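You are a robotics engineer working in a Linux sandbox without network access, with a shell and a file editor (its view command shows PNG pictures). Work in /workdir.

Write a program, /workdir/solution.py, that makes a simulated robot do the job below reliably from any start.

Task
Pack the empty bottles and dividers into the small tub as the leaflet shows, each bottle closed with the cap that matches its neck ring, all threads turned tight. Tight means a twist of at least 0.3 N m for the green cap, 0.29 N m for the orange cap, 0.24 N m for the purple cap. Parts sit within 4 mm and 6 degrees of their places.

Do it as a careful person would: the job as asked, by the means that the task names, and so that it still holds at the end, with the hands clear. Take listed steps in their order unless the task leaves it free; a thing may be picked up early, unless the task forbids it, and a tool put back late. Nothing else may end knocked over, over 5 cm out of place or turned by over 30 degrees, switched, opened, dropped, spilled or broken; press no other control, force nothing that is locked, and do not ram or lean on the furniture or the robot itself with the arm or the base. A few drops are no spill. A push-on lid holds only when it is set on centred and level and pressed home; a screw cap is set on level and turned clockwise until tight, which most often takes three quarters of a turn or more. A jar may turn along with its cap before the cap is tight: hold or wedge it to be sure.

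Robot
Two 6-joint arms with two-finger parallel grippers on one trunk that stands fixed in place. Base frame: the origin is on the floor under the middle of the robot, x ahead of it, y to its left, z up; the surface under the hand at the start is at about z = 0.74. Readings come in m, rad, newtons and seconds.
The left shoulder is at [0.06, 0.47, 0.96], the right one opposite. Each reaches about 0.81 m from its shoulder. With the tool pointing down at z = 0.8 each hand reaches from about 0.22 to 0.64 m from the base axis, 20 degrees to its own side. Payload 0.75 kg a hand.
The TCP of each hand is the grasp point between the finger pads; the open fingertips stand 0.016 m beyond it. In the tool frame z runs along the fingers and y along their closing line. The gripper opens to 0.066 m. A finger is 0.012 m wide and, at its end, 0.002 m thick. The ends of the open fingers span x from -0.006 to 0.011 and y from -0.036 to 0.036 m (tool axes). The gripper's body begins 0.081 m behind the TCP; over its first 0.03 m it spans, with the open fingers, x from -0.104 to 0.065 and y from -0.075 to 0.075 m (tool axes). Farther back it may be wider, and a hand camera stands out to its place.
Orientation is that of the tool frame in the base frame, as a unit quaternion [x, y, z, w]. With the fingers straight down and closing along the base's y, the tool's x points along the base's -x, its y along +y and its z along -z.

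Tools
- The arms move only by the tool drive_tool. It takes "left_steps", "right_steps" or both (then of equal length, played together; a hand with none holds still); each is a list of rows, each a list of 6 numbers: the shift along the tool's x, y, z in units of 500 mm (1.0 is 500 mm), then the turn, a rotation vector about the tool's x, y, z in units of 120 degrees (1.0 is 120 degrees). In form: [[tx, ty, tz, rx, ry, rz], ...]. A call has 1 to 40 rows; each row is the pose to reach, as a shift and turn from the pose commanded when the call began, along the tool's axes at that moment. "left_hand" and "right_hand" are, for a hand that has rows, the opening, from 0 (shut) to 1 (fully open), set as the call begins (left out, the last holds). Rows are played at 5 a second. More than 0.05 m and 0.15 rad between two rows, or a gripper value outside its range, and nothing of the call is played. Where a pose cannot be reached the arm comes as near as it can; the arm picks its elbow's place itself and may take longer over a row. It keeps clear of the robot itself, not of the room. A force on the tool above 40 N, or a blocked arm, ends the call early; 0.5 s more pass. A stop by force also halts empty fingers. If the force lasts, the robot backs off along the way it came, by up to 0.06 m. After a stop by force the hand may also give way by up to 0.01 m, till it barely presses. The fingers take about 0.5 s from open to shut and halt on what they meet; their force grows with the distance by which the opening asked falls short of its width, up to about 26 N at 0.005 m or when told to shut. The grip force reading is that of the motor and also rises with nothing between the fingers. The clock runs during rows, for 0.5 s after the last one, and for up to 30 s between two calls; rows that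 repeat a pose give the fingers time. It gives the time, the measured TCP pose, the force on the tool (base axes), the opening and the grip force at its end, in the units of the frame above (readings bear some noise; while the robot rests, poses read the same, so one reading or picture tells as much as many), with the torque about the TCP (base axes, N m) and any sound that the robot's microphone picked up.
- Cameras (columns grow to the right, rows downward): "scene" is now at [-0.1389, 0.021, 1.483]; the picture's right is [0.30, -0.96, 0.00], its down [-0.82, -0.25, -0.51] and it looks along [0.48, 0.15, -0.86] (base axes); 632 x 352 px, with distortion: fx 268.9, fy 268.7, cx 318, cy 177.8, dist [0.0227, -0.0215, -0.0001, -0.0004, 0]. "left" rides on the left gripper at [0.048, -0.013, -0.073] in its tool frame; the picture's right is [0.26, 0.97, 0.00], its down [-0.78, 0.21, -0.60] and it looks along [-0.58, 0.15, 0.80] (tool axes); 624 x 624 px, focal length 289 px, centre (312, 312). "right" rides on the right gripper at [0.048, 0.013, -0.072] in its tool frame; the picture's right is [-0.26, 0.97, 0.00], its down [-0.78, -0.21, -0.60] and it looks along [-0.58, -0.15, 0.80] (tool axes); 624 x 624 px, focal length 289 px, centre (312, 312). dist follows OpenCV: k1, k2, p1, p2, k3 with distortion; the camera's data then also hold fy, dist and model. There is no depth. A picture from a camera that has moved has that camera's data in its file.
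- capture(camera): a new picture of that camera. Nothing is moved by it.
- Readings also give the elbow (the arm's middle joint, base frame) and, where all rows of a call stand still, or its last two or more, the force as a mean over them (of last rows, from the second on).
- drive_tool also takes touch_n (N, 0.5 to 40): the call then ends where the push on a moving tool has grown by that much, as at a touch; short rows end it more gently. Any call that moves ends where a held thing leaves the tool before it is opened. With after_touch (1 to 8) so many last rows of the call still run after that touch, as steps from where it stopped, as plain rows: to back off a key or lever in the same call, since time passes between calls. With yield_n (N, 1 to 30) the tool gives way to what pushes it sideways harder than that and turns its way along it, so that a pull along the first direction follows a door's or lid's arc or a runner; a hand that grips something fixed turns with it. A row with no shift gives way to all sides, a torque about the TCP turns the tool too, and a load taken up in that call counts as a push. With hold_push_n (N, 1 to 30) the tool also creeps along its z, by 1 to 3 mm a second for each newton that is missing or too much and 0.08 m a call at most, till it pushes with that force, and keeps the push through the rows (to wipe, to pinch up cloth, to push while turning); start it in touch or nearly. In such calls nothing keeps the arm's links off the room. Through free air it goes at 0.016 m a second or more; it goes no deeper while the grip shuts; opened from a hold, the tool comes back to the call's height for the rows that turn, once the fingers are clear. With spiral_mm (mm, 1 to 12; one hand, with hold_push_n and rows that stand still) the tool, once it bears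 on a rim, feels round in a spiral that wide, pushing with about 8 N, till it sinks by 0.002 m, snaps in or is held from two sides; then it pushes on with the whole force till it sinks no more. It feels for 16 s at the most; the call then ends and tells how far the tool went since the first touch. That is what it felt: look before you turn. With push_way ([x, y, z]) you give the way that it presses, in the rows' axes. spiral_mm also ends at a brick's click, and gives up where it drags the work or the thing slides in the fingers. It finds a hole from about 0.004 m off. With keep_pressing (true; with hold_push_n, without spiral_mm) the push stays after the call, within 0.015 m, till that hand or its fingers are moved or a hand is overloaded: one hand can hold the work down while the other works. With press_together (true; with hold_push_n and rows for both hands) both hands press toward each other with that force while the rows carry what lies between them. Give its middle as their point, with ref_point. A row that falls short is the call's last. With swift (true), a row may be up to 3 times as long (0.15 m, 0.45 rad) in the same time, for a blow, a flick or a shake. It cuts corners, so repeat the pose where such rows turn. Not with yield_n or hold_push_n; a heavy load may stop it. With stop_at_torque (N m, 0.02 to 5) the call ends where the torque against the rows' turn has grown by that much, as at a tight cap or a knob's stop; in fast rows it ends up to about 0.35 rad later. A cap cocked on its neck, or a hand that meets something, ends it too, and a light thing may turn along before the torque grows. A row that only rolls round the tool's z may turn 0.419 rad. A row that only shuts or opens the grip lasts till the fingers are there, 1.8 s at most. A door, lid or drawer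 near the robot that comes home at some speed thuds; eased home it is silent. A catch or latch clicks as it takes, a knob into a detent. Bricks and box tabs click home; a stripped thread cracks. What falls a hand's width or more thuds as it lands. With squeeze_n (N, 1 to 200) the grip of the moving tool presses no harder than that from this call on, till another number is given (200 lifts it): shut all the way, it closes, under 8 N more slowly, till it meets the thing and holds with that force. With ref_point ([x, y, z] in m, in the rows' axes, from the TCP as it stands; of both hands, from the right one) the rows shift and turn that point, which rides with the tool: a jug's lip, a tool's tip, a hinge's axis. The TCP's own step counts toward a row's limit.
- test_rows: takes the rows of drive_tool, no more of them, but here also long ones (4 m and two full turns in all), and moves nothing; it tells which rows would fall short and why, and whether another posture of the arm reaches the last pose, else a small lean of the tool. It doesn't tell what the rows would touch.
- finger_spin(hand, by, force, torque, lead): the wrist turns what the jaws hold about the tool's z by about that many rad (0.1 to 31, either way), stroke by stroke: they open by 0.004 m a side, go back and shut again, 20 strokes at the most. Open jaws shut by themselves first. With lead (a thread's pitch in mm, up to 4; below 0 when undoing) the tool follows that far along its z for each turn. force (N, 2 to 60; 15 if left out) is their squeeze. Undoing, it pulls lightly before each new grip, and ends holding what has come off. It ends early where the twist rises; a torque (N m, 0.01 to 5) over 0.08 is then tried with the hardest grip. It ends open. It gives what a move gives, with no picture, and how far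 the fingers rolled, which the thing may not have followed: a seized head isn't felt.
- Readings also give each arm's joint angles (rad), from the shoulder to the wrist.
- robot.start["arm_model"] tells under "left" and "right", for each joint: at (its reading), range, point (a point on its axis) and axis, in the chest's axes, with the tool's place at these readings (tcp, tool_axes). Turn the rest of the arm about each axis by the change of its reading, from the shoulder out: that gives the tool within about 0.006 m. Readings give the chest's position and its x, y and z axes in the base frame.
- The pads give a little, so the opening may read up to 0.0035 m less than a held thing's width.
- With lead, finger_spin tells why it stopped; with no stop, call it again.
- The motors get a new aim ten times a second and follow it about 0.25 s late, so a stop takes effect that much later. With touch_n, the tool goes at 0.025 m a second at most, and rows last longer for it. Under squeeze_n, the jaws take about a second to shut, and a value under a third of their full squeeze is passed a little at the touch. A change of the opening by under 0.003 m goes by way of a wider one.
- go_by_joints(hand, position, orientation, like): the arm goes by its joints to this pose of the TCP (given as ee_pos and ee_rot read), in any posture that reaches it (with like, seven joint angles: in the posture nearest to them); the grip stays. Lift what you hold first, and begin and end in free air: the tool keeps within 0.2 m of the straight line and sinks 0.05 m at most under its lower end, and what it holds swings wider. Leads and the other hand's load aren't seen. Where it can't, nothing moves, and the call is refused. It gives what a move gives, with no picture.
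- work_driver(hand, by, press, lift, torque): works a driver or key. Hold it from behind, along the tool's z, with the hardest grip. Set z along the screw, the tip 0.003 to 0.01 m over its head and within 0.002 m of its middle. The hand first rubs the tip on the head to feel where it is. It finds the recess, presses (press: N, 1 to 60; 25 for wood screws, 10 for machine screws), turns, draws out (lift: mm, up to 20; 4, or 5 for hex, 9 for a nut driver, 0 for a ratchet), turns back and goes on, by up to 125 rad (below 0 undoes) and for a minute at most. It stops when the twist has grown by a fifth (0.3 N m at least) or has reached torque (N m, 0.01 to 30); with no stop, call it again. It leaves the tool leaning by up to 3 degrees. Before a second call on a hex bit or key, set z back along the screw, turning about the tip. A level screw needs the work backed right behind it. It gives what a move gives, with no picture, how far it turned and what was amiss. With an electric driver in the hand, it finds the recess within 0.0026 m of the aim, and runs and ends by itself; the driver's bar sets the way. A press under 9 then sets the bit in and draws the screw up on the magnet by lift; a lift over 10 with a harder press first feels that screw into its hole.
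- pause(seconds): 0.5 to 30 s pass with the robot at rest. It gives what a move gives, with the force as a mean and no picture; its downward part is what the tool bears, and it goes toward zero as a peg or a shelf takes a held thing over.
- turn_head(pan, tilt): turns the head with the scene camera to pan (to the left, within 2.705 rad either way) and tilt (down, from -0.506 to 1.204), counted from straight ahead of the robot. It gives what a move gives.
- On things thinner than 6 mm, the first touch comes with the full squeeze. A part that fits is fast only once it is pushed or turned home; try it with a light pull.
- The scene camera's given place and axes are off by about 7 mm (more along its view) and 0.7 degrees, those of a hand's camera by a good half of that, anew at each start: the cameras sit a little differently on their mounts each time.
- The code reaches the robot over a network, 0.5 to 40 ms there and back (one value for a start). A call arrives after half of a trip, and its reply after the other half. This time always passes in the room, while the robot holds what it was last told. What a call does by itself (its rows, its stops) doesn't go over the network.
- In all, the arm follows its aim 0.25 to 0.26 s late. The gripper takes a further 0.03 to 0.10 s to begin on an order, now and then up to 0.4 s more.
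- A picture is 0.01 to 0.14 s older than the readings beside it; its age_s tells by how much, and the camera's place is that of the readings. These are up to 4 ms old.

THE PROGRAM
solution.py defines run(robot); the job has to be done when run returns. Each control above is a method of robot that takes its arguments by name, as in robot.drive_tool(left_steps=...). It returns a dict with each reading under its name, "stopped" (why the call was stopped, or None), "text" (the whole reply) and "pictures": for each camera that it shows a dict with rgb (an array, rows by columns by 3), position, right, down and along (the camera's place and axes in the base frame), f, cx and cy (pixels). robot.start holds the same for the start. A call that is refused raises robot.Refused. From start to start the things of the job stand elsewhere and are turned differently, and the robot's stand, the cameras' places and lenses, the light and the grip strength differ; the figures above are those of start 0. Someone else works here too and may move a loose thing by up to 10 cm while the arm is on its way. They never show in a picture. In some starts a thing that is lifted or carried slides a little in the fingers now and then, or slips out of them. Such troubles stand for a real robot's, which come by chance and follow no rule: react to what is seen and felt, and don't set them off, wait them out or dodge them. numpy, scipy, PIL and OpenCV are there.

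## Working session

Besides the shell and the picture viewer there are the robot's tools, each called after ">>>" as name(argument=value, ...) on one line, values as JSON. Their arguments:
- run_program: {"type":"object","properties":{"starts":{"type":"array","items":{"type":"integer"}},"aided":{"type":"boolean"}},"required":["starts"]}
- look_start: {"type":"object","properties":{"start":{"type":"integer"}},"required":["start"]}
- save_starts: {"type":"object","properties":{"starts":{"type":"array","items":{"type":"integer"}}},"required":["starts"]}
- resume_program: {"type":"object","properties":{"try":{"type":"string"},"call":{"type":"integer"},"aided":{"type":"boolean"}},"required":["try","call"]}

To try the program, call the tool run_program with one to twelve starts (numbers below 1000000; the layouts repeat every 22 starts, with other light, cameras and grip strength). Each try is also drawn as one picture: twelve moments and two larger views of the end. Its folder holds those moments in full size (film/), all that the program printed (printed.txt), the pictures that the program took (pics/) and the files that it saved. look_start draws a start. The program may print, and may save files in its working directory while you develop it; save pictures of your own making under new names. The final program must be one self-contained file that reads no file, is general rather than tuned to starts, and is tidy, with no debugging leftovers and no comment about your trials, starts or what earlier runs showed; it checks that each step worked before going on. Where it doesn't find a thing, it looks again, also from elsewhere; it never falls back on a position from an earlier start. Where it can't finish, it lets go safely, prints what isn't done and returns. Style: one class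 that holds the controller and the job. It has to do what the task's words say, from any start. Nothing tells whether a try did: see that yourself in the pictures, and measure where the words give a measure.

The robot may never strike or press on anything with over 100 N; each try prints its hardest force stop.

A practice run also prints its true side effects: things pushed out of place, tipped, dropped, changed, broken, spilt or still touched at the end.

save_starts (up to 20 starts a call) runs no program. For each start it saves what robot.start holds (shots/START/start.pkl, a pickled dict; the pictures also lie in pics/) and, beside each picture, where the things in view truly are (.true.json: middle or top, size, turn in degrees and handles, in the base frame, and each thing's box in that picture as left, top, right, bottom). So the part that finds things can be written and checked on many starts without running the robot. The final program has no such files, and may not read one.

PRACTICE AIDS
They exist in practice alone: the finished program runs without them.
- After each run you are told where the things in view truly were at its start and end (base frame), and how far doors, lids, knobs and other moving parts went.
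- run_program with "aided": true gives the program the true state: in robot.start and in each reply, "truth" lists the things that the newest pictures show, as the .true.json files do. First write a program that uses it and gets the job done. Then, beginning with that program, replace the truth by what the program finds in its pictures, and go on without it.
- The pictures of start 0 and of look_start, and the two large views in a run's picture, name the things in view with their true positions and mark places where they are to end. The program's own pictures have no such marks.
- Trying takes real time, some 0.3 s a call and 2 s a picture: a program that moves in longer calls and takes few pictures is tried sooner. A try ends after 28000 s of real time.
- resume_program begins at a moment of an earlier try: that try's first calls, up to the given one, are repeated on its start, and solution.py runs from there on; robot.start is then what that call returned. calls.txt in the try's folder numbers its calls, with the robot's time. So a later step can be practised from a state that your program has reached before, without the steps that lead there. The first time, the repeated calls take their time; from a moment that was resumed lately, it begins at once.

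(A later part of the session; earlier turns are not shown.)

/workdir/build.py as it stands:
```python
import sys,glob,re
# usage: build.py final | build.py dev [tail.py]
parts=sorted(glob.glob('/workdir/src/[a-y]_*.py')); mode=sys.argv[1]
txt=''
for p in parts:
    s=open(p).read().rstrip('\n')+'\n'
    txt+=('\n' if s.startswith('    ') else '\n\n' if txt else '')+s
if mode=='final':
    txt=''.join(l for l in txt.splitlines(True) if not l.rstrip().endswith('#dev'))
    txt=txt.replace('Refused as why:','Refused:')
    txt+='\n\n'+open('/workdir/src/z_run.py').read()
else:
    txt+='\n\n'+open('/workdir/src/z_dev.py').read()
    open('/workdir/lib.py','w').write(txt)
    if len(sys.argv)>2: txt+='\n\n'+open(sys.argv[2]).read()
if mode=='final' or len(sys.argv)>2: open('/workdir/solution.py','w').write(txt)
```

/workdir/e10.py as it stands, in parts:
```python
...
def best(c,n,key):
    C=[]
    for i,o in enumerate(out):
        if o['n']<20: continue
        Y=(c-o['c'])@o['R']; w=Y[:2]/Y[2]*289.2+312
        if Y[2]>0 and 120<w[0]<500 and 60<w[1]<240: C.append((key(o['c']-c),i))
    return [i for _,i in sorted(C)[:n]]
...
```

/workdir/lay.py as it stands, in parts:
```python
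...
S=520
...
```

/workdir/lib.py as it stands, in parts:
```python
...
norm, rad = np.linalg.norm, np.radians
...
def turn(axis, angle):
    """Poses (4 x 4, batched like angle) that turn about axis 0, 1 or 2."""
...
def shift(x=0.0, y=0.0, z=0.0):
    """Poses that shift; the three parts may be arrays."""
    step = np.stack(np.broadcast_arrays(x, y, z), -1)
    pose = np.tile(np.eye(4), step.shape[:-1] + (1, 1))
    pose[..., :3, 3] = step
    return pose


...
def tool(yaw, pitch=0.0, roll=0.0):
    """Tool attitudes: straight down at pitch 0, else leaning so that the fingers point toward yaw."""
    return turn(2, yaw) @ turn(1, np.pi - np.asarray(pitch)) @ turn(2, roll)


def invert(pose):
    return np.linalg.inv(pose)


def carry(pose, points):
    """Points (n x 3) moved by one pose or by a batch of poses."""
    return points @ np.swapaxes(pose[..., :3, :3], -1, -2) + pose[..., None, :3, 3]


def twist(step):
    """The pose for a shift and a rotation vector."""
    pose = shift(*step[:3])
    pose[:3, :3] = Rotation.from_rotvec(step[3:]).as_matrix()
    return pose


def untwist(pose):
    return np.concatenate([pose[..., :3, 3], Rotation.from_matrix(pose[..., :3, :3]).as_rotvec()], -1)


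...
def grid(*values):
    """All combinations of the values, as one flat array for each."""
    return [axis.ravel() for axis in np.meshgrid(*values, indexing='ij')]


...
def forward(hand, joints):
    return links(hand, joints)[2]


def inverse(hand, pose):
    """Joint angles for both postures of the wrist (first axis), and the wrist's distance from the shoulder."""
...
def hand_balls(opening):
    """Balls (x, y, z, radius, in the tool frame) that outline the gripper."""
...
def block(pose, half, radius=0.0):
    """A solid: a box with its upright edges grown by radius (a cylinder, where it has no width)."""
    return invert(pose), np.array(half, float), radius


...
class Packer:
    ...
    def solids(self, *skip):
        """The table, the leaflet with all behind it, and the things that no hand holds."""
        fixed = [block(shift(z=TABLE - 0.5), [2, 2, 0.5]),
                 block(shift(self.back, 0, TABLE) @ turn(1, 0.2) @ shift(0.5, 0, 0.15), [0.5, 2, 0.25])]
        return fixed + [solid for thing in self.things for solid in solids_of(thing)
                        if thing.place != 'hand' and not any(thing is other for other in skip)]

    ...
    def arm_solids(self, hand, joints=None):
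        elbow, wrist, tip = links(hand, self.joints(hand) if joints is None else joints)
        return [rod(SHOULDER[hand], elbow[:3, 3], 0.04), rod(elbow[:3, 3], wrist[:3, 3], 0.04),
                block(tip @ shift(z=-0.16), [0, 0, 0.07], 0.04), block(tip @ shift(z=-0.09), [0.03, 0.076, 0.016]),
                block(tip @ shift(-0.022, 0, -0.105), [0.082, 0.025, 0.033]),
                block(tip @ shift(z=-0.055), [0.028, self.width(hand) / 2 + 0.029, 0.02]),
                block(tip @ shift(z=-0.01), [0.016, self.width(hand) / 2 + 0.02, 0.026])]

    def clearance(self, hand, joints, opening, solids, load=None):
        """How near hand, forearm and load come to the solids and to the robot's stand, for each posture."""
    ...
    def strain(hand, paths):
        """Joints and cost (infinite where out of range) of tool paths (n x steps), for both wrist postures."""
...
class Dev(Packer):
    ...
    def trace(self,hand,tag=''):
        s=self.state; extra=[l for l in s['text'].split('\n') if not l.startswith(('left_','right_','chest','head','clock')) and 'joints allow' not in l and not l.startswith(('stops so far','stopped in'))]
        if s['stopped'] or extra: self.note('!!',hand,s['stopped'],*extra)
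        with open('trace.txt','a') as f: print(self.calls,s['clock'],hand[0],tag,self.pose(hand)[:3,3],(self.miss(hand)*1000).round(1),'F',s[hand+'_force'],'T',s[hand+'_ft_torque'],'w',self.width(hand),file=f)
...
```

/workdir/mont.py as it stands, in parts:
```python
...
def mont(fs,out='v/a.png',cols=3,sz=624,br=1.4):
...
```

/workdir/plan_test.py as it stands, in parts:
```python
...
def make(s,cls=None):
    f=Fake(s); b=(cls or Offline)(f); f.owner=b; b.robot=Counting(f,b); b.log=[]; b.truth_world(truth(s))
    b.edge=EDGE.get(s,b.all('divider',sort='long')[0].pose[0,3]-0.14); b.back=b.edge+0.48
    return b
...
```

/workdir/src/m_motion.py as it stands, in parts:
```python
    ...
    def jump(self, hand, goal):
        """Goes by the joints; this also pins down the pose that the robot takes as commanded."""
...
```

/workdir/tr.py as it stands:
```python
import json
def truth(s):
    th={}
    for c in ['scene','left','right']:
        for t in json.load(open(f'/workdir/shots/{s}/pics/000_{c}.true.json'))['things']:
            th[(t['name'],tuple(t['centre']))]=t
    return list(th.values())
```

```bash
cd /workdir; tail -30 runs/023_start9/trace.txt; tail -12 runs/023_start9/calls.txt; ls runs; cat t/p4.py; cat sfm.py
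```

```text
359 605.1 r  [ 0.2855 -0.1672  0.9437] [ 0.   0.   0.4 -0.6  0.1 57.2] F [0.5, -1.0, 0.0] T [0.11, -0.09, 0.47] w 0.0299
360 606.1 r  [ 0.2854 -0.1672  0.9437] [ 0.1  0.   0.4 -0.5  0.4  3.1] F [-0.1, -0.7, -1.0] T [0.2, -0.12, 0.48] w 0.0299
361 607.6 r  [ 0.2854 -0.1672  0.9438] [ 0.1  0.   0.3 -0.3  0.5 34.7] F [-0.1, -1.0, -1.4] T [0.02, -0.13, 0.06] w 0.0419
362 609.6 r  [ 0.2858 -0.167   1.0148] [ -0.6  -0.4  -6.  -14.   10.1 -38.7] F [-1.9, -2.4, -3.7] T [0.2, -0.04, 0.01] w 0.0419
364 611.2 l  [ 0.2834 -0.1607  0.9112] [ 1.4  1.6 -5.7  9.6 14.4  3.4] F [-1.2, 1.9, -1.4] T [-0.36, -0.05, 0.02] w 0.0455
365 612.9 l  [ 0.2727 -0.1066  0.9156] [ 1.3 -0.  -1.2  5.2 16.1  2.4] F [-0.3, -0.4, -0.6] T [0.43, 0.05, 0.05] w 0.0455
366 614.9 r  [ 0.3734 -0.3256  0.9594] [ -6.1  -6.   -7.3 -19.7  11.2 -41.1] F [12.2, 5.3, 0.6] T [-0.17, 0.19, -0.02] w 0.046
367 617.2 r  [ 0.3906 -0.4883  0.8255] [-14.6  -7.7  -5.  -17.2  13.  -39.9] F [-1.0, 1.3, -0.7] T [-0.05, 0.03, 0.08] w 0.046
368 619.0 r  [ 0.3919 -0.4876  0.7934] [-15.9  -8.4  -4.9 -15.5  18.8 -37.7] F [0.6, -0.2, 1.3] T [-0.03, 0.13, 0.02] w 0.046
369 620.3 r  [ 0.3892 -0.4886  0.7923] [-13.2  -7.4  -3.8 -15.   12.5 -35.3] F [-9.9, 0.2, -0.4] T [-0.09, -0.3, 0.03] w 0.046
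370 621.7 r  [ 0.3884 -0.4892  0.7926] [-12.4  -6.8  -4.1 -16.1  16.8 -33.3] F [-9.2, 0.1, 0.5] T [-0.08, -0.19, 0.04] w 0.046
371 623.5 r  [ 0.3895 -0.4882  0.7943] [-13.5  -7.8  -5.8 -16.5  23.1 -31.4] F [-11.5, -0.8, 0.7] T [-0.04, -0.31, -0.01] w 0.046
372 625.2 r  [ 0.392  -0.4904  0.7952] [-16.   -5.6  -6.7 -15.1  20.7 -31.4] F [-11.1, 0.8, 1.6] T [-0.08, -0.23, 0.04] w 0.046
373 627.2 r  [ 0.3959 -0.4877  0.77  ] [-19.9  -8.3  -9.5 -17.9  25.6 -41.5] F [-2.3, -0.3, 14.9] T [-0.31, 0.48, -0.01] w 0.046
374 628.5 r  [ 0.3945 -0.4895  0.7704] [-18.5  -6.5  -9.9 -11.8  32.3 -24.9] F [-12.5, 0.5, 14.0] T [-0.21, 0.04, -0.22] w 0.046
375 629.7 r  [ 0.3896 -0.4934  0.7709] [-13.6  -2.6 -10.4  -3.2  57.   -3.9] F [-4.7, 2.7, 5.7] T [-0.15, 0.09, -0.05] w 0.0481
376 631.2 r  [ 0.3897 -0.4939  0.7711] [ 0.1  0.7 -0.2 -0.5 -2.5 -5.8] F [-2.6, 0.0, 3.6] T [-0.03, 0.29, 0.04] w 0.0
377 632.8 r  [ 0.3904 -0.4941  0.7712] [-0.6  0.9 -0.3  0.1 -0.6 -5.8] F [-1.4, 1.5, 3.1] T [0.01, 0.31, 0.01] w 0.0462
378 634.7 r  [ 0.3909 -0.4953  0.8379] [-3.1  1.  -1.8  2.5 11.7 -4.2] F [2.3, -1.3, -3.0] T [-0.01, 0.05, 0.01] w 0.0462
379 637.4 l  [0.2168 0.0026 1.163 ] [ 4.2  1.8  1.8 -4.  13.8  4. ] F [4.6, -10.1, -2.3] T [-0.13, 0.06, 0.0] w 0.0455
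380 641.0 l  [0.0873 0.0771 0.9633] [ 187.9  -53.3  195.  -871.1 1702.  1319.7] F [-2.4, 3.3, 2.6] T [0.0, 0.07, 0.05] w 0.0455
381 644.3 l  [0.2968 0.1683 0.9501] [  -21.6  -144.5   208.2   729.4 -1596.  -1047.8] F [-1.2, 4.6, 0.7] T [-0.05, 0.06, -0.01] w 0.0455
382 647.8 l  [0.2864 0.0316 1.1501] [-11.2  -7.8   8.2  38.9 -98.5 -67.3] F [-2.6, 6.6, 0.5] T [-0.01, 0.02, 0.04] w 0.0455
383 648.5 l  [0.2711 0.0213 1.156 ] [ 4.1  2.4  2.2  0.1  6.8 -1.2] F [-3.9, 9.2, -0.7] T [-0.29, -0.1, 0.17] w 0.0455
384 651.2 l  [ 0.3135 -0.0877  0.9101] [ 2.  -1.7 -0.8  0.3 10.5  1.4] F [-2.5, 6.4, -0.8] T [-0.29, -0.22, 0.05] w 0.0455
385 652.8 l  [ 0.328  -0.1094  0.9065] [ 1.8 -0.3  1.  -2.  14.1 -0.1] F [-0.9, 2.6, -0.8] T [-0.01, -0.08, -0.04] w 0.0455
386 654.1 l  [ 0.3302 -0.1106  0.9092] [-0.4  0.9 -1.6  3.  14.7 -1.6] F [2.2, -3.9, -1.3] T [0.26, 0.2, -0.14] w 0.0455
387 655.5 l  [ 0.3299 -0.1093  0.9068] [-0.1 -0.4  0.8 -1.6  9.2 -3.4] F [1.0, 0.2, -0.3] T [0.28, 0.29, -0.03] w 0.0455
388 657.2 l  [ 0.3454 -0.1337  0.9043] [ 1.6 -0.6  1.2 -4.6 14.5  0.5] F [-0.9, 2.9, -1.2] T [0.02, -0.04, -0.02] w 0.0455
389 658.8 l  [ 0.3452 -0.135   0.9093] [ 1.8  0.7 -3.8  7.  18.1  0.2] F [-0.9, 0.6, -0.4] T [-0.16, -0.2, 0.03] w 0.0232
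378 634.7 s drive_tool
379 637.4 s drive_tool
380 641.0 s drive_tool
381 644.3 s drive_tool
382 647.8 s drive_tool
383 648.5 s drive_tool
384 651.2 s drive_tool
385 652.8 s drive_tool
386 654.1 s drive_tool
387 655.5 s drive_tool
388 657.2 s drive_tool
389 658.8 s drive_tool
002_start1
004_start0
005_start0
006_start0
007_start0
007_start9
008_start0
009_start0
010_start0
011_start0
012_start0
013_start0
014_start0
014_start5
014_start9
015_start0
015_start9
016_start0
016_start9
017_start9
018_start9
019_start9
020_start9
021_start9
022_start9
023_start9
b.choose_sides(); b.tub.pose=flat(*b.station,TABLE)
b.things=[t for t in b.things if t.kind not in('cap',)]
out=''
for d,slot in zip(sorted(b.all('divider'),key=lambda d:-d.pose[0,3]),(0,1,-1)):
    d.pose=b.divider_targets(slot)[0]; d.place='tub'
for c in COLUMNS:
    for t,r in zip(b.all('bottle',sort=c),(1,-1)): t.pose=b.tub.pose@b.cell(c,r)@UPRIGHT; t.place='tub'
for c in COLUMNS:
    t=b.all('bottle',sort=c)[0]; p=b.plan_hold(t)
    out+=' NONE' if p is None else f' | {np.degrees(wrap(heading(p.path[0][:3,2])-heading(-b.tub.pose[:3,1]))):.0f} c {p.cost:.1f} room {p.room*1000:.0f}'
print(out)
import sys,glob,json,itertools
from base import *
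from tr import truth
from scipy.optimize import least_squares
from scipy.sparse import lil_matrix
run,start=sys.argv[1],int(sys.argv[2])
fs=[f for f in sorted(glob.glob(run+'/pics/*.png')) if 'scene' not in f][2:54]
I=[cv2.imread(f) for f in fs]; J=[json.load(open(f[:-4]+'.json')) for f in fs]; Hn=['left' if 'left' in f else 'right' for f in fs]
FM={}
for h in SIDE:
    m=np.zeros((624,624),np.uint8)
    for P in ([(0,0),(90,0),(135,30),(215,330),(198,355),(0,260)],[(624,0),(570,30),(390,370),(395,408),(624,395)]):
        P=np.array(P); P=624-P
        if h=='right': P[:,0]=624-P[:,0]
        cv2.fillPoly(m,[P.astype(np.int32)],1)
    FM[h]=cv2.dilate(m,np.ones((45,45)))
sift=cv2.SIFT_create(1500,contrastThreshold=0.015)
K=[sift.detectAndCompute(cv2.createCLAHE(2,(4,4)).apply(cv2.cvtColor(i,cv2.COLOR_BGR2GRAY)),1-FM[h]) for i,h in zip(I,Hn)]
U=[np.array([k.pt for k in kk[0]])+0.25 for kk in K]
Rs=[np.array([j['right'],j['down'],j['along']]).T for j in J]; Rs=[Rot.from_matrix(R).as_matrix() for R in Rs]; Cs=[np.array(j['position']) for j in J]
f=J[0]['f']; FF=[j['f'] for j in J]; print(set(FF))
def ray(i,u): d=np.c_[(u-312)/FF[i],np.ones(len(u))]@Rs[i].T; return d/np.linalg.norm(d,axis=1,keepdims=True)
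par={}
def find(a):
    while par.setdefault(a,a)!=a: a=par[a]
    return a
bf=cv2.BFMatcher()
for i,j in itertools.combinations(range(len(fs)),2):
    m=[a for a,b in bf.knnMatch(K[i][1],K[j][1],k=2) if a.distance<0.72*b.distance]
    if len(m)<15: continue
    a=np.array([x.queryIdx for x in m]); b=np.array([x.trainIdx for x in m])
    E,ok=cv2.findEssentialMat((U[i][a]-312)/FF[i],(U[j][b]-312)/FF[j],np.eye(3),cv2.RANSAC,0.999,1.0/f)
    if ok is None or ok.sum()<15: continue
    for x,y in zip(a[ok[:,0]>0],b[ok[:,0]>0]): par[find((i,x))]=find((j,y))
tr={}
for k in list(par): tr.setdefault(find(k),[]).append(k)
P=[];obs=[]
def tri(t):
    A=np.zeros((3,3));b=np.zeros(3)
    for i,x in t:
        d=ray(i,U[i][x][None])[0]; M=np.eye(3)-np.outer(d,d); A+=M;b+=M@Cs[i]
    return np.linalg.solve(A+1e-9*np.eye(3),b),np.linalg.eigvalsh(A)[0]
for t in tr.values():
    if len(t)<4 or len({i for i,_ in t})<len(t): continue
    X,e=tri(t)
    if e<0.03 or not(0.2<X[0]<1.3 and 0.68<X[2]<1.2): continue
    if max(np.arccos(np.clip(ray(i,U[i][x][None])[0]@((X-Cs[i])/np.linalg.norm(X-Cs[i])),-1,1)) for i,x in t)>0.15: continue
    obs+=[(i,len(P),*U[i][x]) for i,x in t]; P.append(X)
P=np.array(P); obs=np.array(obs); print(len(P),len(obs))
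caps=[t for t in truth(start) if 'cap' in t['name']]
an=np.linspace(0,2*np.pi,32,endpoint=False); CY=np.vstack([np.c_[0.0153*np.cos(an),0.0153*np.sin(an),np.full(32,z)] for z in(0.74,0.7545)])
def cen(R,c,f,t):
    X=(CY+[*t['centre'][:2],0]-c)@R
    if X[:,2].min()<0.02: return None
    u=(X[:,:2]/X[:,2:]*f+312); hl=cv2.convexHull(u.astype(np.float32),returnPoints=False)[:,0]; u=u[hl]; v=np.roll(u,-1,0); cr=u[:,0]*v[:,1]-u[:,1]*v[:,0]
    return ((u+v)*cr[:,None]).sum(0)/3/cr.sum(),abs(cr.sum())/2
A=[]
for i in range(len(fs)):
    hsv=cv2.cvtColor(cv2.GaussianBlur(I[i],(3,3),0),cv2.COLOR_BGR2HSV)
    for t in caps:
        lo,hi={'g':(28,48),'o':(3,20),'p':(125,160)}[t['name'][0]]
        m=((hsv[...,0]>=lo)&(hsv[...,0]<=hi)&(hsv[...,1]>70)).astype(np.uint8)
        m=cv2.morphologyEx(m,cv2.MORPH_OPEN,np.ones((3,3)))
        n,lab,st,ce=cv2.connectedComponentsWithStats(m); r=cen(Rs[i],Cs[i],FF[i],t)
        if r is None: continue
        for k in range(1,n):
            if np.linalg.norm(ce[k]-r[0])<55 and 0.75<st[k,4]/r[1]<1.3 and not FM[Hn[i]][lab==k].any() and st[k,:2].min()>0 and (st[k,:2]+st[k,2:4]).max()<624: A.append((i,t,ce[k]+0.5))
print('anchors',len(A))
n=len(fs); oi=obs[:,0].astype(int); op=obs[:,1].astype(int); R0=np.array(Rs); C0=np.array(Cs); FF=np.array(FF)
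def res(x):
    d=x[:6*n].reshape(n,6); R=Rot.from_rotvec(d[:,:3]).as_matrix()@R0; C=C0+d[:,3:]; X=x[6*n:].reshape(-1,3)
    Y=np.einsum('nij,ni->nj',R[oi],X[op]-C[oi]); r=Y[:,:2]/Y[:,2:]*FF[oi,None]+312-obs[:,2:]
    return np.r_[r.ravel(),np.ravel([1.5*(cen(R[i],C[i],FF[i],t)[0]-u) for i,t,u in A]),(d/[0.5,0.5,0.5,0.1,0.1,0.1]).ravel()]
x=np.r_[np.zeros(6*n),P.ravel()]; m=len(res(x)); S=lil_matrix((m,len(x)),dtype=int)
for k in range(len(obs)): S[2*k:2*k+2,6*oi[k]:6*oi[k]+6]=1; S[2*k:2*k+2,6*n+3*op[k]:6*n+3*op[k]+3]=1
for k,(i,_,_) in enumerate(A): S[2*len(obs)+2*k:2*len(obs)+2*k+2,6*i:6*i+6]=1
for k in range(6*n): S[m-6*n+k,k]=1
from scipy.optimize._numdiff import approx_derivative,group_columns
import scipy.sparse as sp, scipy.sparse.linalg as sl
S=S.tocsr(); g=group_columns(S)
for it,sc in enumerate([20,10,5,3,2,1.5,1,1,1,1,0.7,0.7,0.7,0.7,0.7,0.7]):
    r=res(x); Jm=approx_derivative(res,x,sparsity=(S,g),abs_step=1e-6,method='2-point'); w=1/(1+(r/sc)**2)
    H=(Jm.T@sp.diags(w)@Jm).tocsc(); x=x-sl.spsolve(H+sp.eye(len(x))*100,Jm.T@(w*r))
r=res(x); print('med',np.median(abs(r[:2*len(obs)])),'anch',np.median(abs(r[2*len(obs):m-6*n]))/1.5)
d=x[:6*n].reshape(n,6); out=[]
for i in range(n):
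    good=((oi==i)&(np.abs(r[:2*len(obs)]).reshape(-1,2).max(1)<1.5)).sum()
    out.append(dict(f=fs[i],h=Hn[i],R0=R0[i],c0=C0[i],R=rm(d[i,:3])@R0[i],c=C0[i]+d[i,3:],n=good,na=sum(a[0]==i for a in A),foc=FF[i]))
pickle.dump((out,x[6*n:].reshape(-1,3)),open(f'sfm{start}.pkl','wb'))
```

```bash
cd /workdir
cat mont.py crop.py; ls runs/017_start9 | head -80; ls runs/007_start0/pics | wc -l; python3 - <<'E'
import cv2,numpy as np
I=[cv2.imread(f'/workdir/shots/{s}/pics/000_scene.png') for s in (1,4,7,10,13,16)]
cv2.imwrite('v/a.png',np.vstack([np.hstack(I[i:i+2]) for i in (0,2,4)]))
E
```

```text
import sys,glob
from PIL import Image, ImageEnhance, ImageDraw
def mont(fs,out='v/a.png',cols=3,sz=624,br=1.4):
    W=Image.new('RGB',(sz*cols,sz*((len(fs)+cols-1)//cols)))
    for i,f in enumerate(fs):
        im=Image.open(f).convert('RGB')
        if 'scene' not in f: im=im.rotate(180)
        im=ImageEnhance.Brightness(im).enhance(br)
        im=im.resize((sz,int(sz*im.size[1]/im.size[0])),Image.LANCZOS)
        ImageDraw.Draw(im).text((5,5),f.split('/')[-1],fill=(255,255,0))
        W.paste(im,(sz*(i%cols),sz*(i//cols)))
    W.save(out)
if __name__=='__main__':
    fs=sorted(glob.glob(sys.argv[1]))
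    if len(sys.argv)>2: fs=eval('fs[%s]'%sys.argv[2])
    mont(fs,cols=int(sys.argv[3]) if len(sys.argv)>3 else 3,sz=int(sys.argv[4]) if len(sys.argv)>4 else 624)
import sys,cv2,numpy as np
def crop(f,x,y,w,h,z=4,rot=True,grid=True,br=1.3):
    im=cv2.imread(f) if isinstance(f,str) else f
    if rot: im=im[::-1,::-1]
    c=cv2.resize(im[y:y+h,x:x+w],None,fx=z,fy=z,interpolation=cv2.INTER_CUBIC); c=cv2.convertScaleAbs(c,alpha=br)
    if grid:
        for k in range((x+19)//20*20,x+w,20): cv2.line(c,((k-x)*z,0),((k-x)*z,6),(0,255,255)); cv2.putText(c,str(k),((k-x)*z+2,16),0,0.35,(0,255,255))
        for k in range((y+19)//20*20,y+h,20): cv2.line(c,(0,(k-y)*z),(6,(k-y)*z),(0,255,255)); cv2.putText(c,str(k),(8,(k-y)*z+4),0,0.35,(0,255,255))
    return c
calls.txt
cp_bottles.pkl
cp_dividers.pkl
film
film.png
out.txt
pics
printed.txt
shot001.pkl
shot002.pkl
shot003.pkl
shot004.pkl
shot005.pkl
shot006.pkl
shot007.pkl
shot008.pkl
shot009.pkl
shot010.pkl
shot011.pkl
shot012.pkl
shot013.pkl
shot014.pkl
shot015.pkl
shot016.pkl
shot017.pkl
shot018.pkl
shot019.pkl
shot020.pkl
shot021.pkl
shot022.pkl
shot023.pkl
shot024.pkl
shot025.pkl
shot026.pkl
shot027.pkl
shot028.pkl
shot029.pkl
shot030.pkl
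shot031.pkl
shot032.pkl
solution.py
trace.txt
122
```

View /workdir/v/a.png

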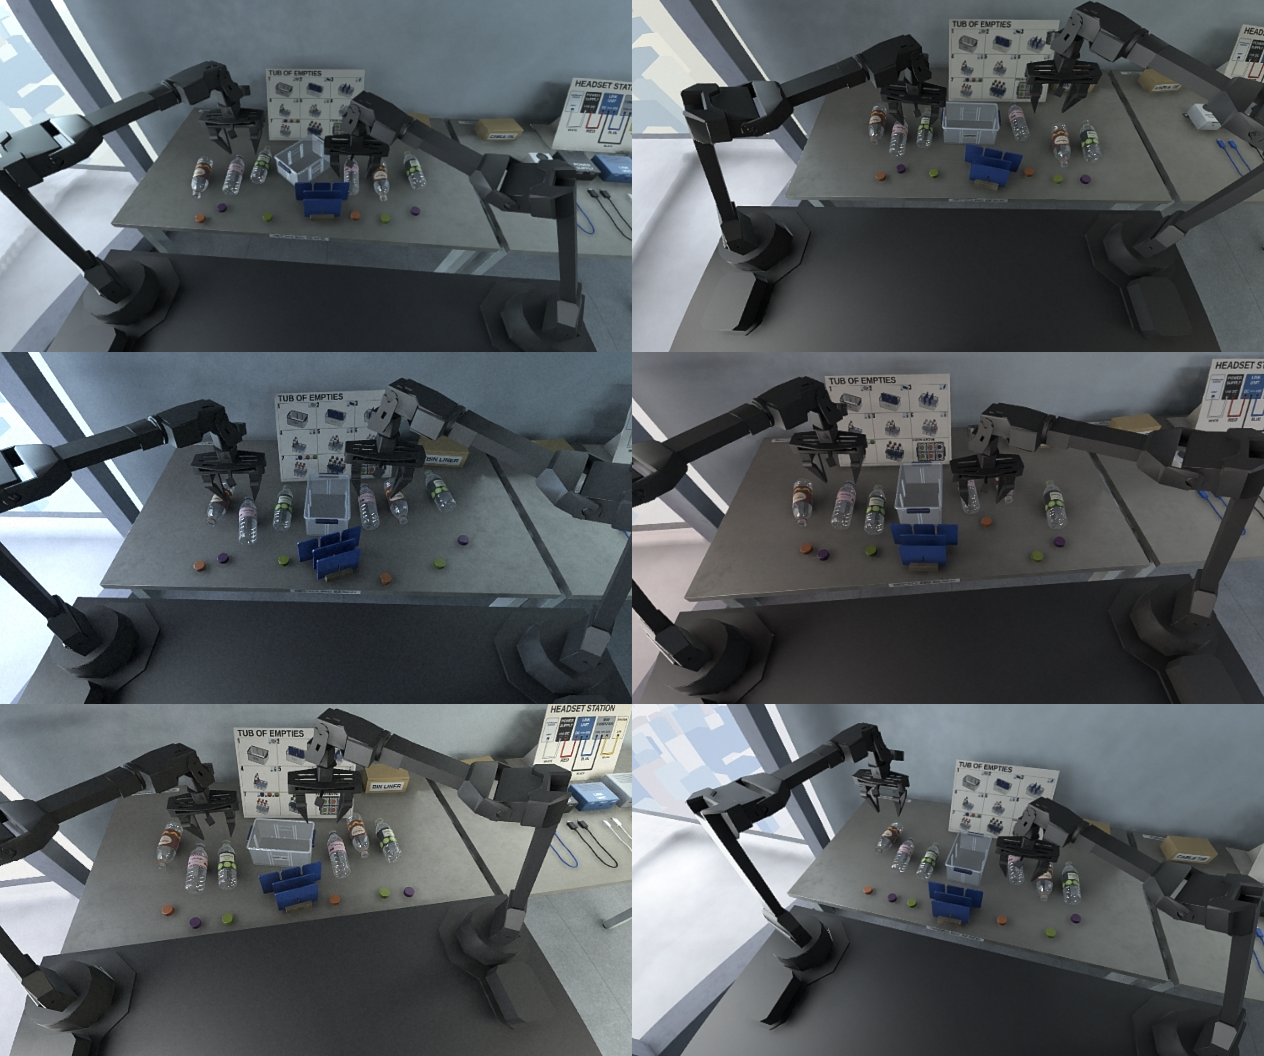

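```bash
cd /workdir; python3 mont.py 'runs/007_start0/pics/*.png' '2:54:5' 4 400; cp v/a.png v/b.png; python3 mont.py 'runs/017_start9/pics/*.png' '[3,4,5,6,7,9,10,16,17,18,33,34]' 4 400 2>/dev/null || python3 - <<'E'
import glob,mont
fs=sorted(glob.glob('runs/017_start9/pics/*.png')); print(len(fs),fs[:5])
mont.mont([fs[i] for i in (0,1,2,3,4,5,8,12,13,14,30,31)],cols=4,sz=400)
E
```

```text
32 ['runs/017_start9/pics/072_right.png', 'runs/017_start9/pics/073_left.png', 'runs/017_start9/pics/080_left.png', 'runs/017_start9/pics/086_right.png', 'runs/017_start9/pics/106_right.png']
```

View /workdir/v/b.png

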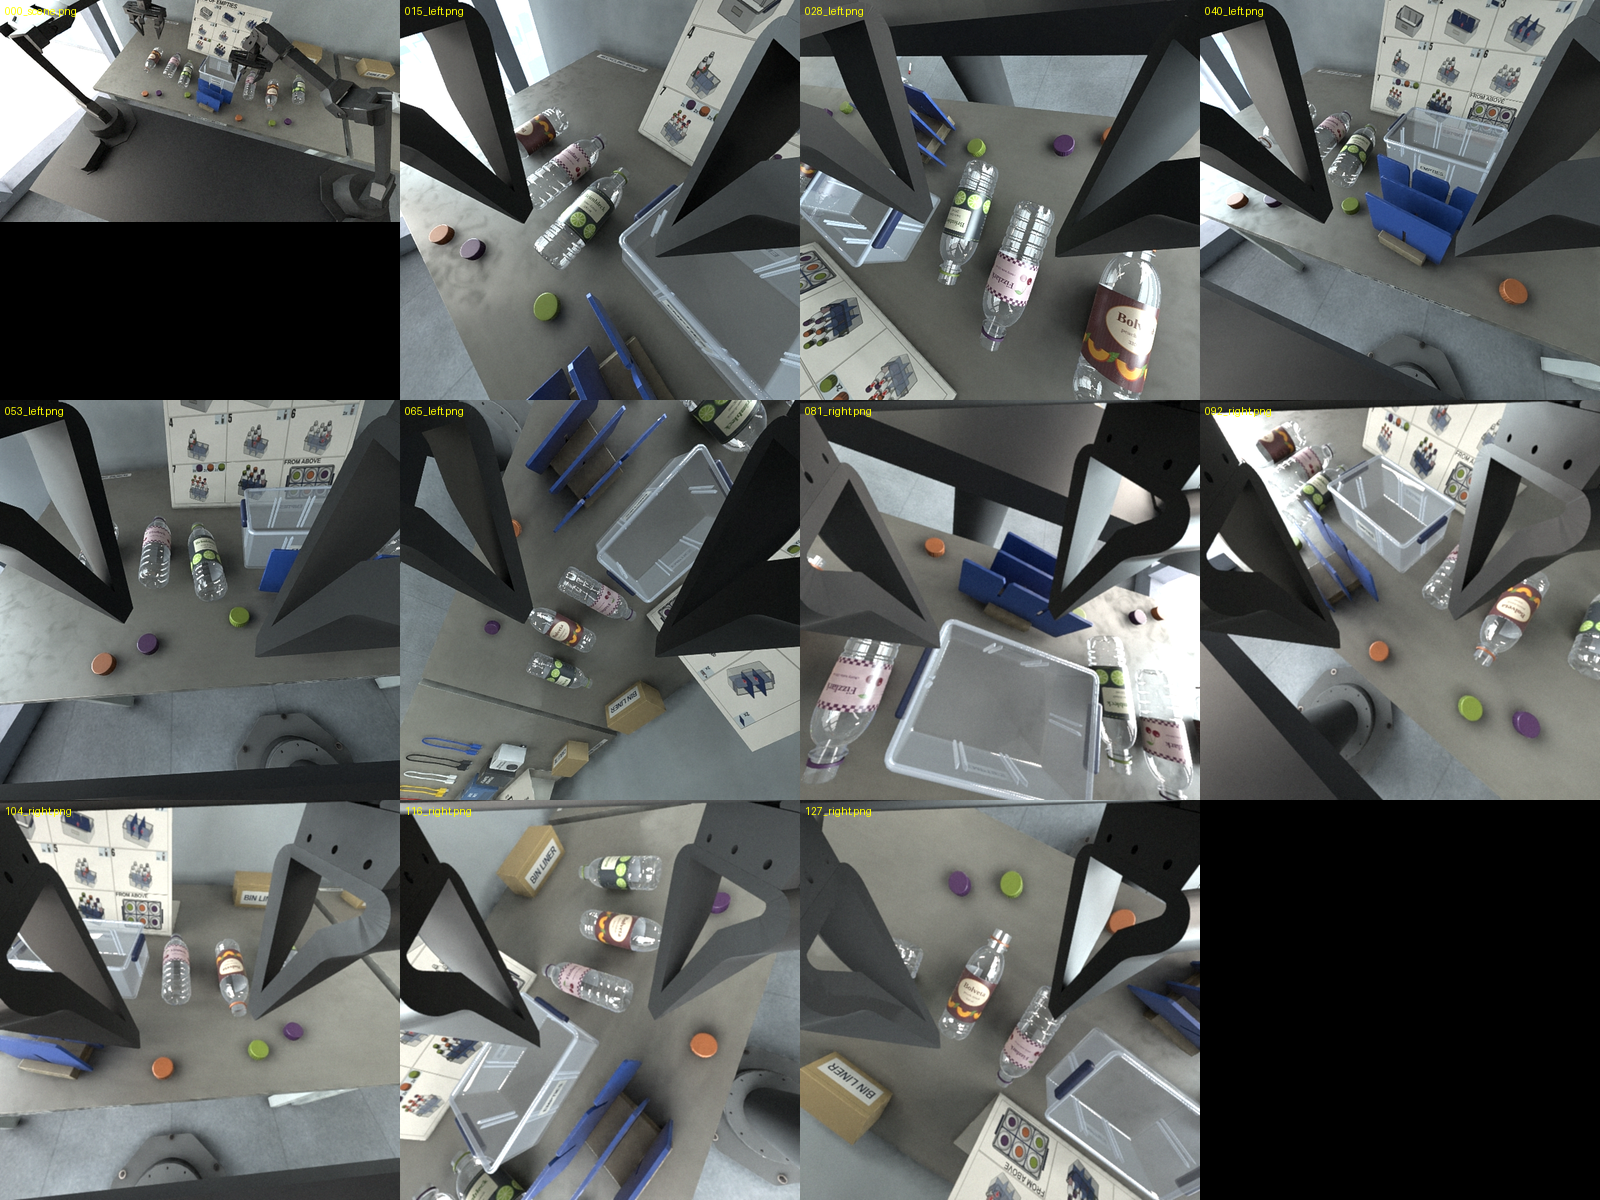

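View /workdir/v/a.png

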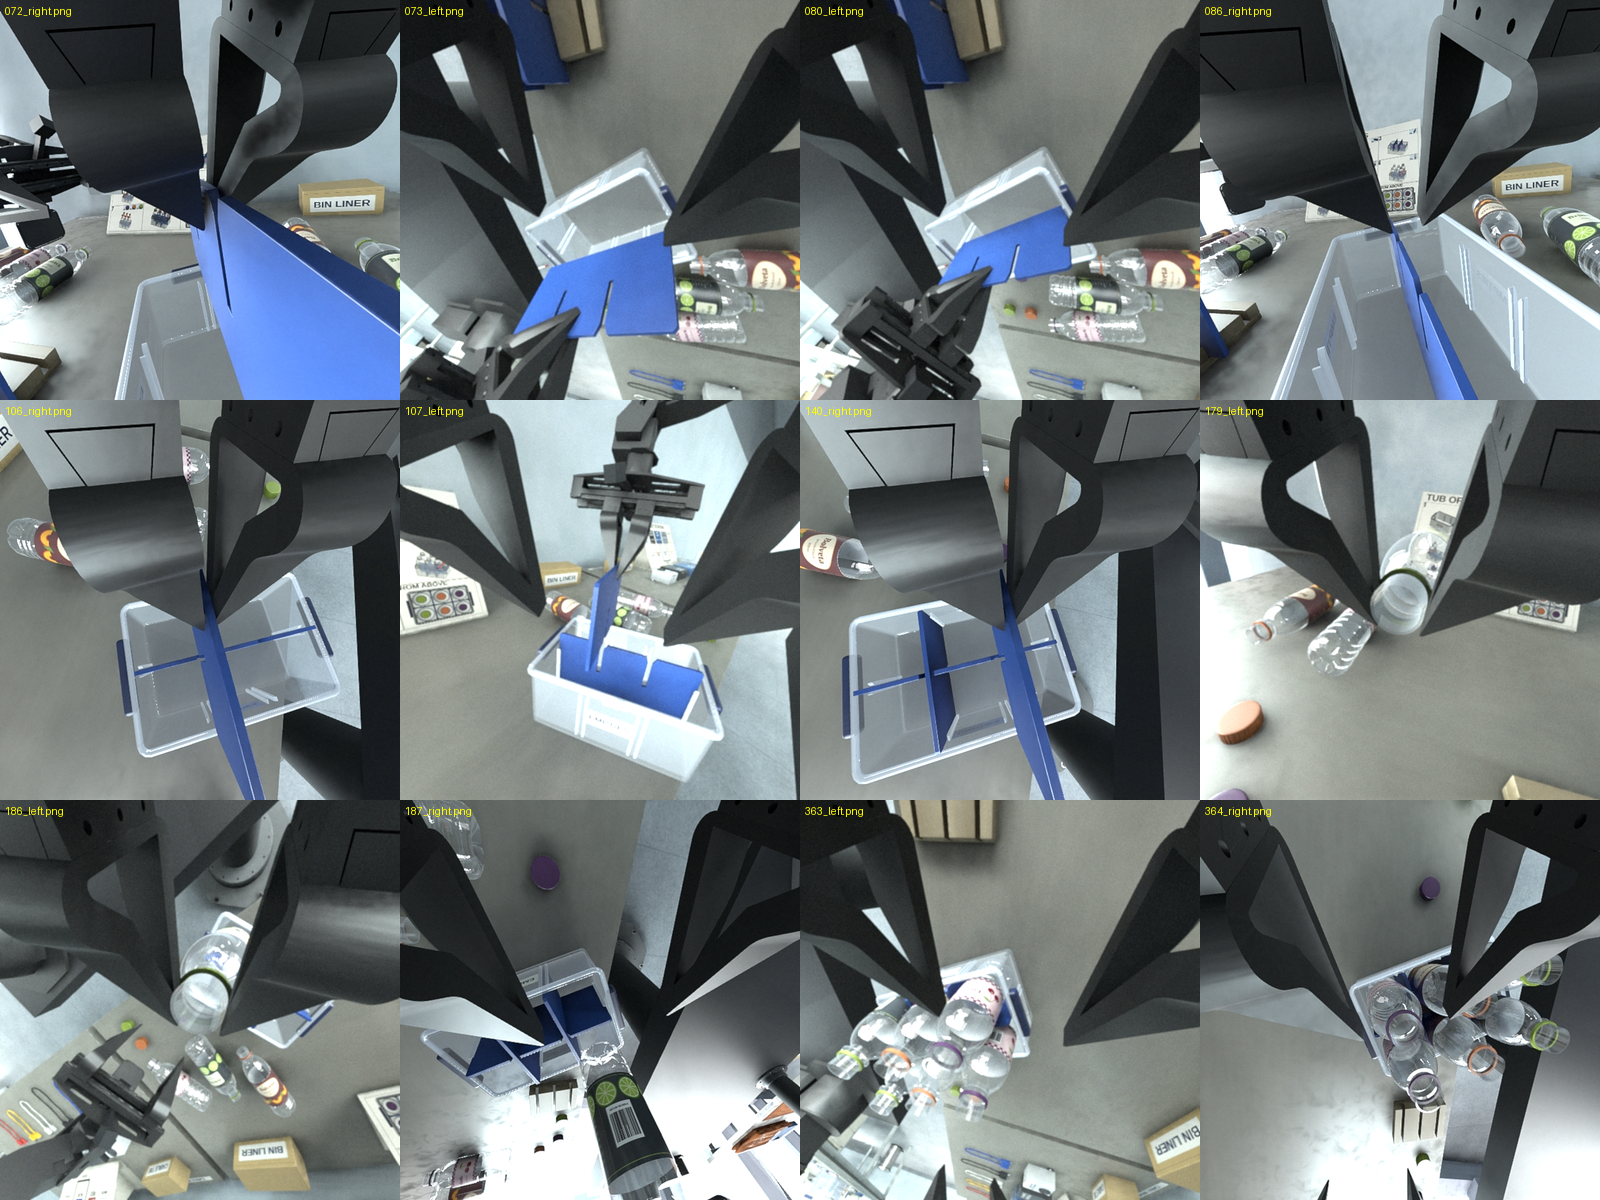

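```bash
cd /workdir; python3 build.py dev; cat > design.py <<'E'
from lib import *
import plan_test as pt
b=pt.make(0); P=pickle.load(open('shots/0/start.pkl','rb'))
h='left'; lens=b.arm[h].lens; print(lens)
b.things=[]; b.back=0.68
rng=np.random.default_rng(1); N=60000
V=np.c_[rng.integers(24,56,N)/100,rng.integers(0,25,N)*0.02,rng.integers(48,56,N)*0.02,rng.integers(-10,10,N)*10,rng.integers(-3,10,N)*10,rng.choice([0,0,-90,90,170,-170,-45,45,135,-135],N)]
T=shift(*V[:,:3].T)@tool(*rad(V[:,3:]).T)
Q,st=b.strain(h,T[:,None]); Q=Q[0,:,0]; ok=(st[0]<1)&(Q[:,4]>0.5)
V,T,Q=V[ok],T[ok],Q[ok]
cl=b.clearance(h,Q,0.066,b.solids()+[block(shift(0.5,0,0.74),[.3,.7,0.11])]+b.arm_solids('right',inverse('right',shift(0.27,-0.5,1.04)@tool(-0.35,0.1))[0][0]))
ok=cl>0.06; V,T,Q=V[ok],T[ok],Q[ok]; print(len(V))
m=np.zeros((624,624),np.uint8); B=hand_balls(0.066)[:90,:3]
for f in (B[:45],B[45:]):
    p=carry(invert(lens),f); p=p[p[:,2]>0.01]; cv2.fillConvexPoly(m,cv2.convexHull((p[:,:2]/p[:,2:]*289+312).astype(np.int32)),1)
m=cv2.dilate(m,np.ones((31,31)))
gx,gy=grid(np.arange(0.24,0.70,0.04),np.arange(-0.2,0.52,0.04)); G=np.c_[gx,gy,0*gx+0.76]
caps=np.array([[0.3,0.15,.75],[0.33,0.27,.75],[0.3,0.38,.75],[0.3,-0.13,.75],[0.4,0,0.84],[0.55,0.07,0.83],[0.55,-0.07,0.83],[0.5,0.2,.77],[0.5,0.3,.77],[0.5,0.4,.77]])
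def seen(C,G):
    p=carry(invert(C),G); u=p[...,:2]/np.maximum(p[...,2:],1e-3)*289+312; ok=(p[...,2]>0.05)&(abs(u-312).max(-1)<295)&(norm(p,axis=-1)<0.52)
    u=np.clip(u,0,623).astype(int); d=G-C[:,None,:3,3]; return ok&(m[u[...,1],u[...,0]]==0)&(-d[...,2]/norm(d,axis=-1)>0.6)
C=T@lens; S=seen(C,G); Sc=seen(C,caps); ok=(Sc[:,:4].sum(1)>=2)&(Sc.sum(1)>=5)|(Sc.sum(1)>=6); V,T,Q,C,S,Sc=[a[ok] for a in(V,T,Q,C,S,Sc)]; print(len(V))
def jac(Q,end):
    C0=forward(h,Q)@end; J=[]
    for k in range(12):
        d=np.zeros(12); d[k]=1e-5; J.append(untwist(invert(C0)@forward(h,Q+d[:6])@end@twist(d[6:]))/1e-5)
    for W in (shift(1e-5),shift(0,1e-5),turn(2,1e-5)): J.append(untwist(invert(C0)@W@C0)/1e-5)
    return np.stack(J,-1)
J=jac(Q,lens)/np.array([.0015]*3+[.006]*3)[:,None]; H=np.einsum('nik,nil->nkl',J,J)
H0=np.diag(1/np.array([.02]*6+[.004]*3+[.006]*3+[.003,.003,.005])**2)
W=np.array([shift(x,y,z)@tool(*rad([a,p,r])) for x,y,z,a,p,r in [(.35,.2,.76,0,0,0),(.38,.15,.95,0,0,90),(.38,.15,.95,0,0,-90),(.35,-.13,.9,-70,90,180),(.4,.1,.95,-60,55,180),(.45,.3,.77,0,30,0),(.4,0,.85,-50,30,0)]])
Jw=jac(inverse(h,W)[0][0],np.eye(4)); Jw[:,:,6:12]=0; Jw[:,:,12:]*=-1; Jw=Jw*np.array([1,1,1,.1,.1,.1])[:,None]
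def cost(idx):
    Cv=invert(H0+H[idx].sum(0)); e=np.sqrt(np.einsum('nik,kl,nil->',Jw,Cv,Jw)/len(Jw))*1000; mt=np.sqrt(np.trace(Cv[6:9,6:9]))*1000
    cov=S[idx].sum(0)[gy>-0.05]; return e+0.5*mt+1.2*np.mean(np.maximum(4-cov,0)**2)**.5,e,mt,cov.min(),cov.mean()
idx=list(rng.choice(len(V),10)); best=cost(idx)
for it in range(40000):
    j=list(idx); j[it%10]=rng.integers(len(V)); c=cost(j)
    if c[0]<best[0]: idx,best=j,c
print(best)
home=inverse(h,shift(0.27,0.5,1.04)@tool(0.35,0.1))[0][0]
def L(o): q=np.vstack([home,Q[o],home]); return abs(np.diff(q,axis=0)).max(1).sum()
o=idx
for it in range(20000):
    j=list(o); a,c=sorted(rng.integers(0,11,2)); j[a:c]=j[a:c][::-1]
    if L(j)<L(o): o=j
print(L(o)); print(np.c_[V[o],np.degrees(Q[o]).round(),Sc[o,:4].sum(1),Sc[o].sum(1)])
print(S[o].sum(0).reshape(12,-1))
E
OMP_NUM_THREADS=1 python3 design.py
```

```text
[[ 0.256  -0.7767 -0.5755  0.0482]
 [ 0.9667  0.2058  0.1522 -0.0127]
 [ 0.0002 -0.5953  0.8035 -0.0724]
 [ 0.      0.      0.      1.    ]]
35189
9134
(np.float64(5.179295474866246), np.float64(4.649116467488923), np.float64(1.0603580147546445), np.int64(4), np.float64(5.803571428571429))
10.936484945004178
[[   0.46    0.38    1.02   90.    -10.    135.      8.      9.     87.     10.     83.    -38.      2.      5.  ]
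 [   0.34    0.02    0.98   30.     70.   -135.     78.     48.     54.    -66.    102.   -117.      2.      5.  ]
 [   0.41    0.2     1.02   80.     30.   -170.     48.     29.     62.    -24.    108.    -66.      3.      7.  ]
 [   0.47    0.26    1.     80.     30.    170.     38.     30.     64.    -27.    100.    -54.      1.      6.  ]
 [   0.25    0.24    1.    -90.    -30.      0.     60.      6.     99.    -15.    101.    -29.      4.      7.  ]
 [   0.54    0.26    1.06  -80.     40.   -135.     10.     21.     69.     38.     76.     60.      2.      5.  ]
 [   0.33    0.06    1.02  -10.     20.    -90.     63.     18.     76.    -16.     74.    146.      2.      6.  ]
 [   0.45    0.48    1.02  -20.     50.    135.    -14.    -15.    128.     51.     34.    155.      2.      5.  ]
 [   0.31    0.22    1.08  -80.     50.    170.     24.    -21.    121.     49.     58.    115.      3.      6.  ]
 [   0.49    0.38    0.98  -80.     60.    170.    -11.     18.    102.     63.     77.     73.      2.      5.  ]]
[[0 0 2 2 4 4 5 5 4 4 4 4 5 6 5 6 4 4]
 [0 0 2 2 4 4 7 7 7 5 5 4 5 7 7 7 5 4]
 [0 1 2 4 4 5 7 8 7 8 8 7 7 8 7 7 5 4]
 [0 1 3 3 6 6 6 8 8 8 8 8 8 9 7 6 4 4]
 [0 1 3 3 6 6 6 8 8 8 7 7 7 8 7 7 4 4]
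 [0 1 2 4 6 6 7 6 6 8 8 8 7 8 7 6 5 5]
 [0 1 2 4 7 7 6 6 6 7 7 7 7 7 7 6 5 5]
 [0 1 2 4 5 6 6 6 6 6 7 7 8 7 6 6 5 5]
 [0 0 1 2 4 4 6 6 7 7 6 7 7 7 6 6 5 4]
 [0 0 0 2 4 4 4 7 7 6 7 5 6 6 6 6 5 4]
 [0 0 0 2 4 4 4 5 6 4 5 5 5 5 4 4 5 4]
 [0 0 0 1 4 4 4 4 4 4 4 5 5 5 4 4 5 4]]
```

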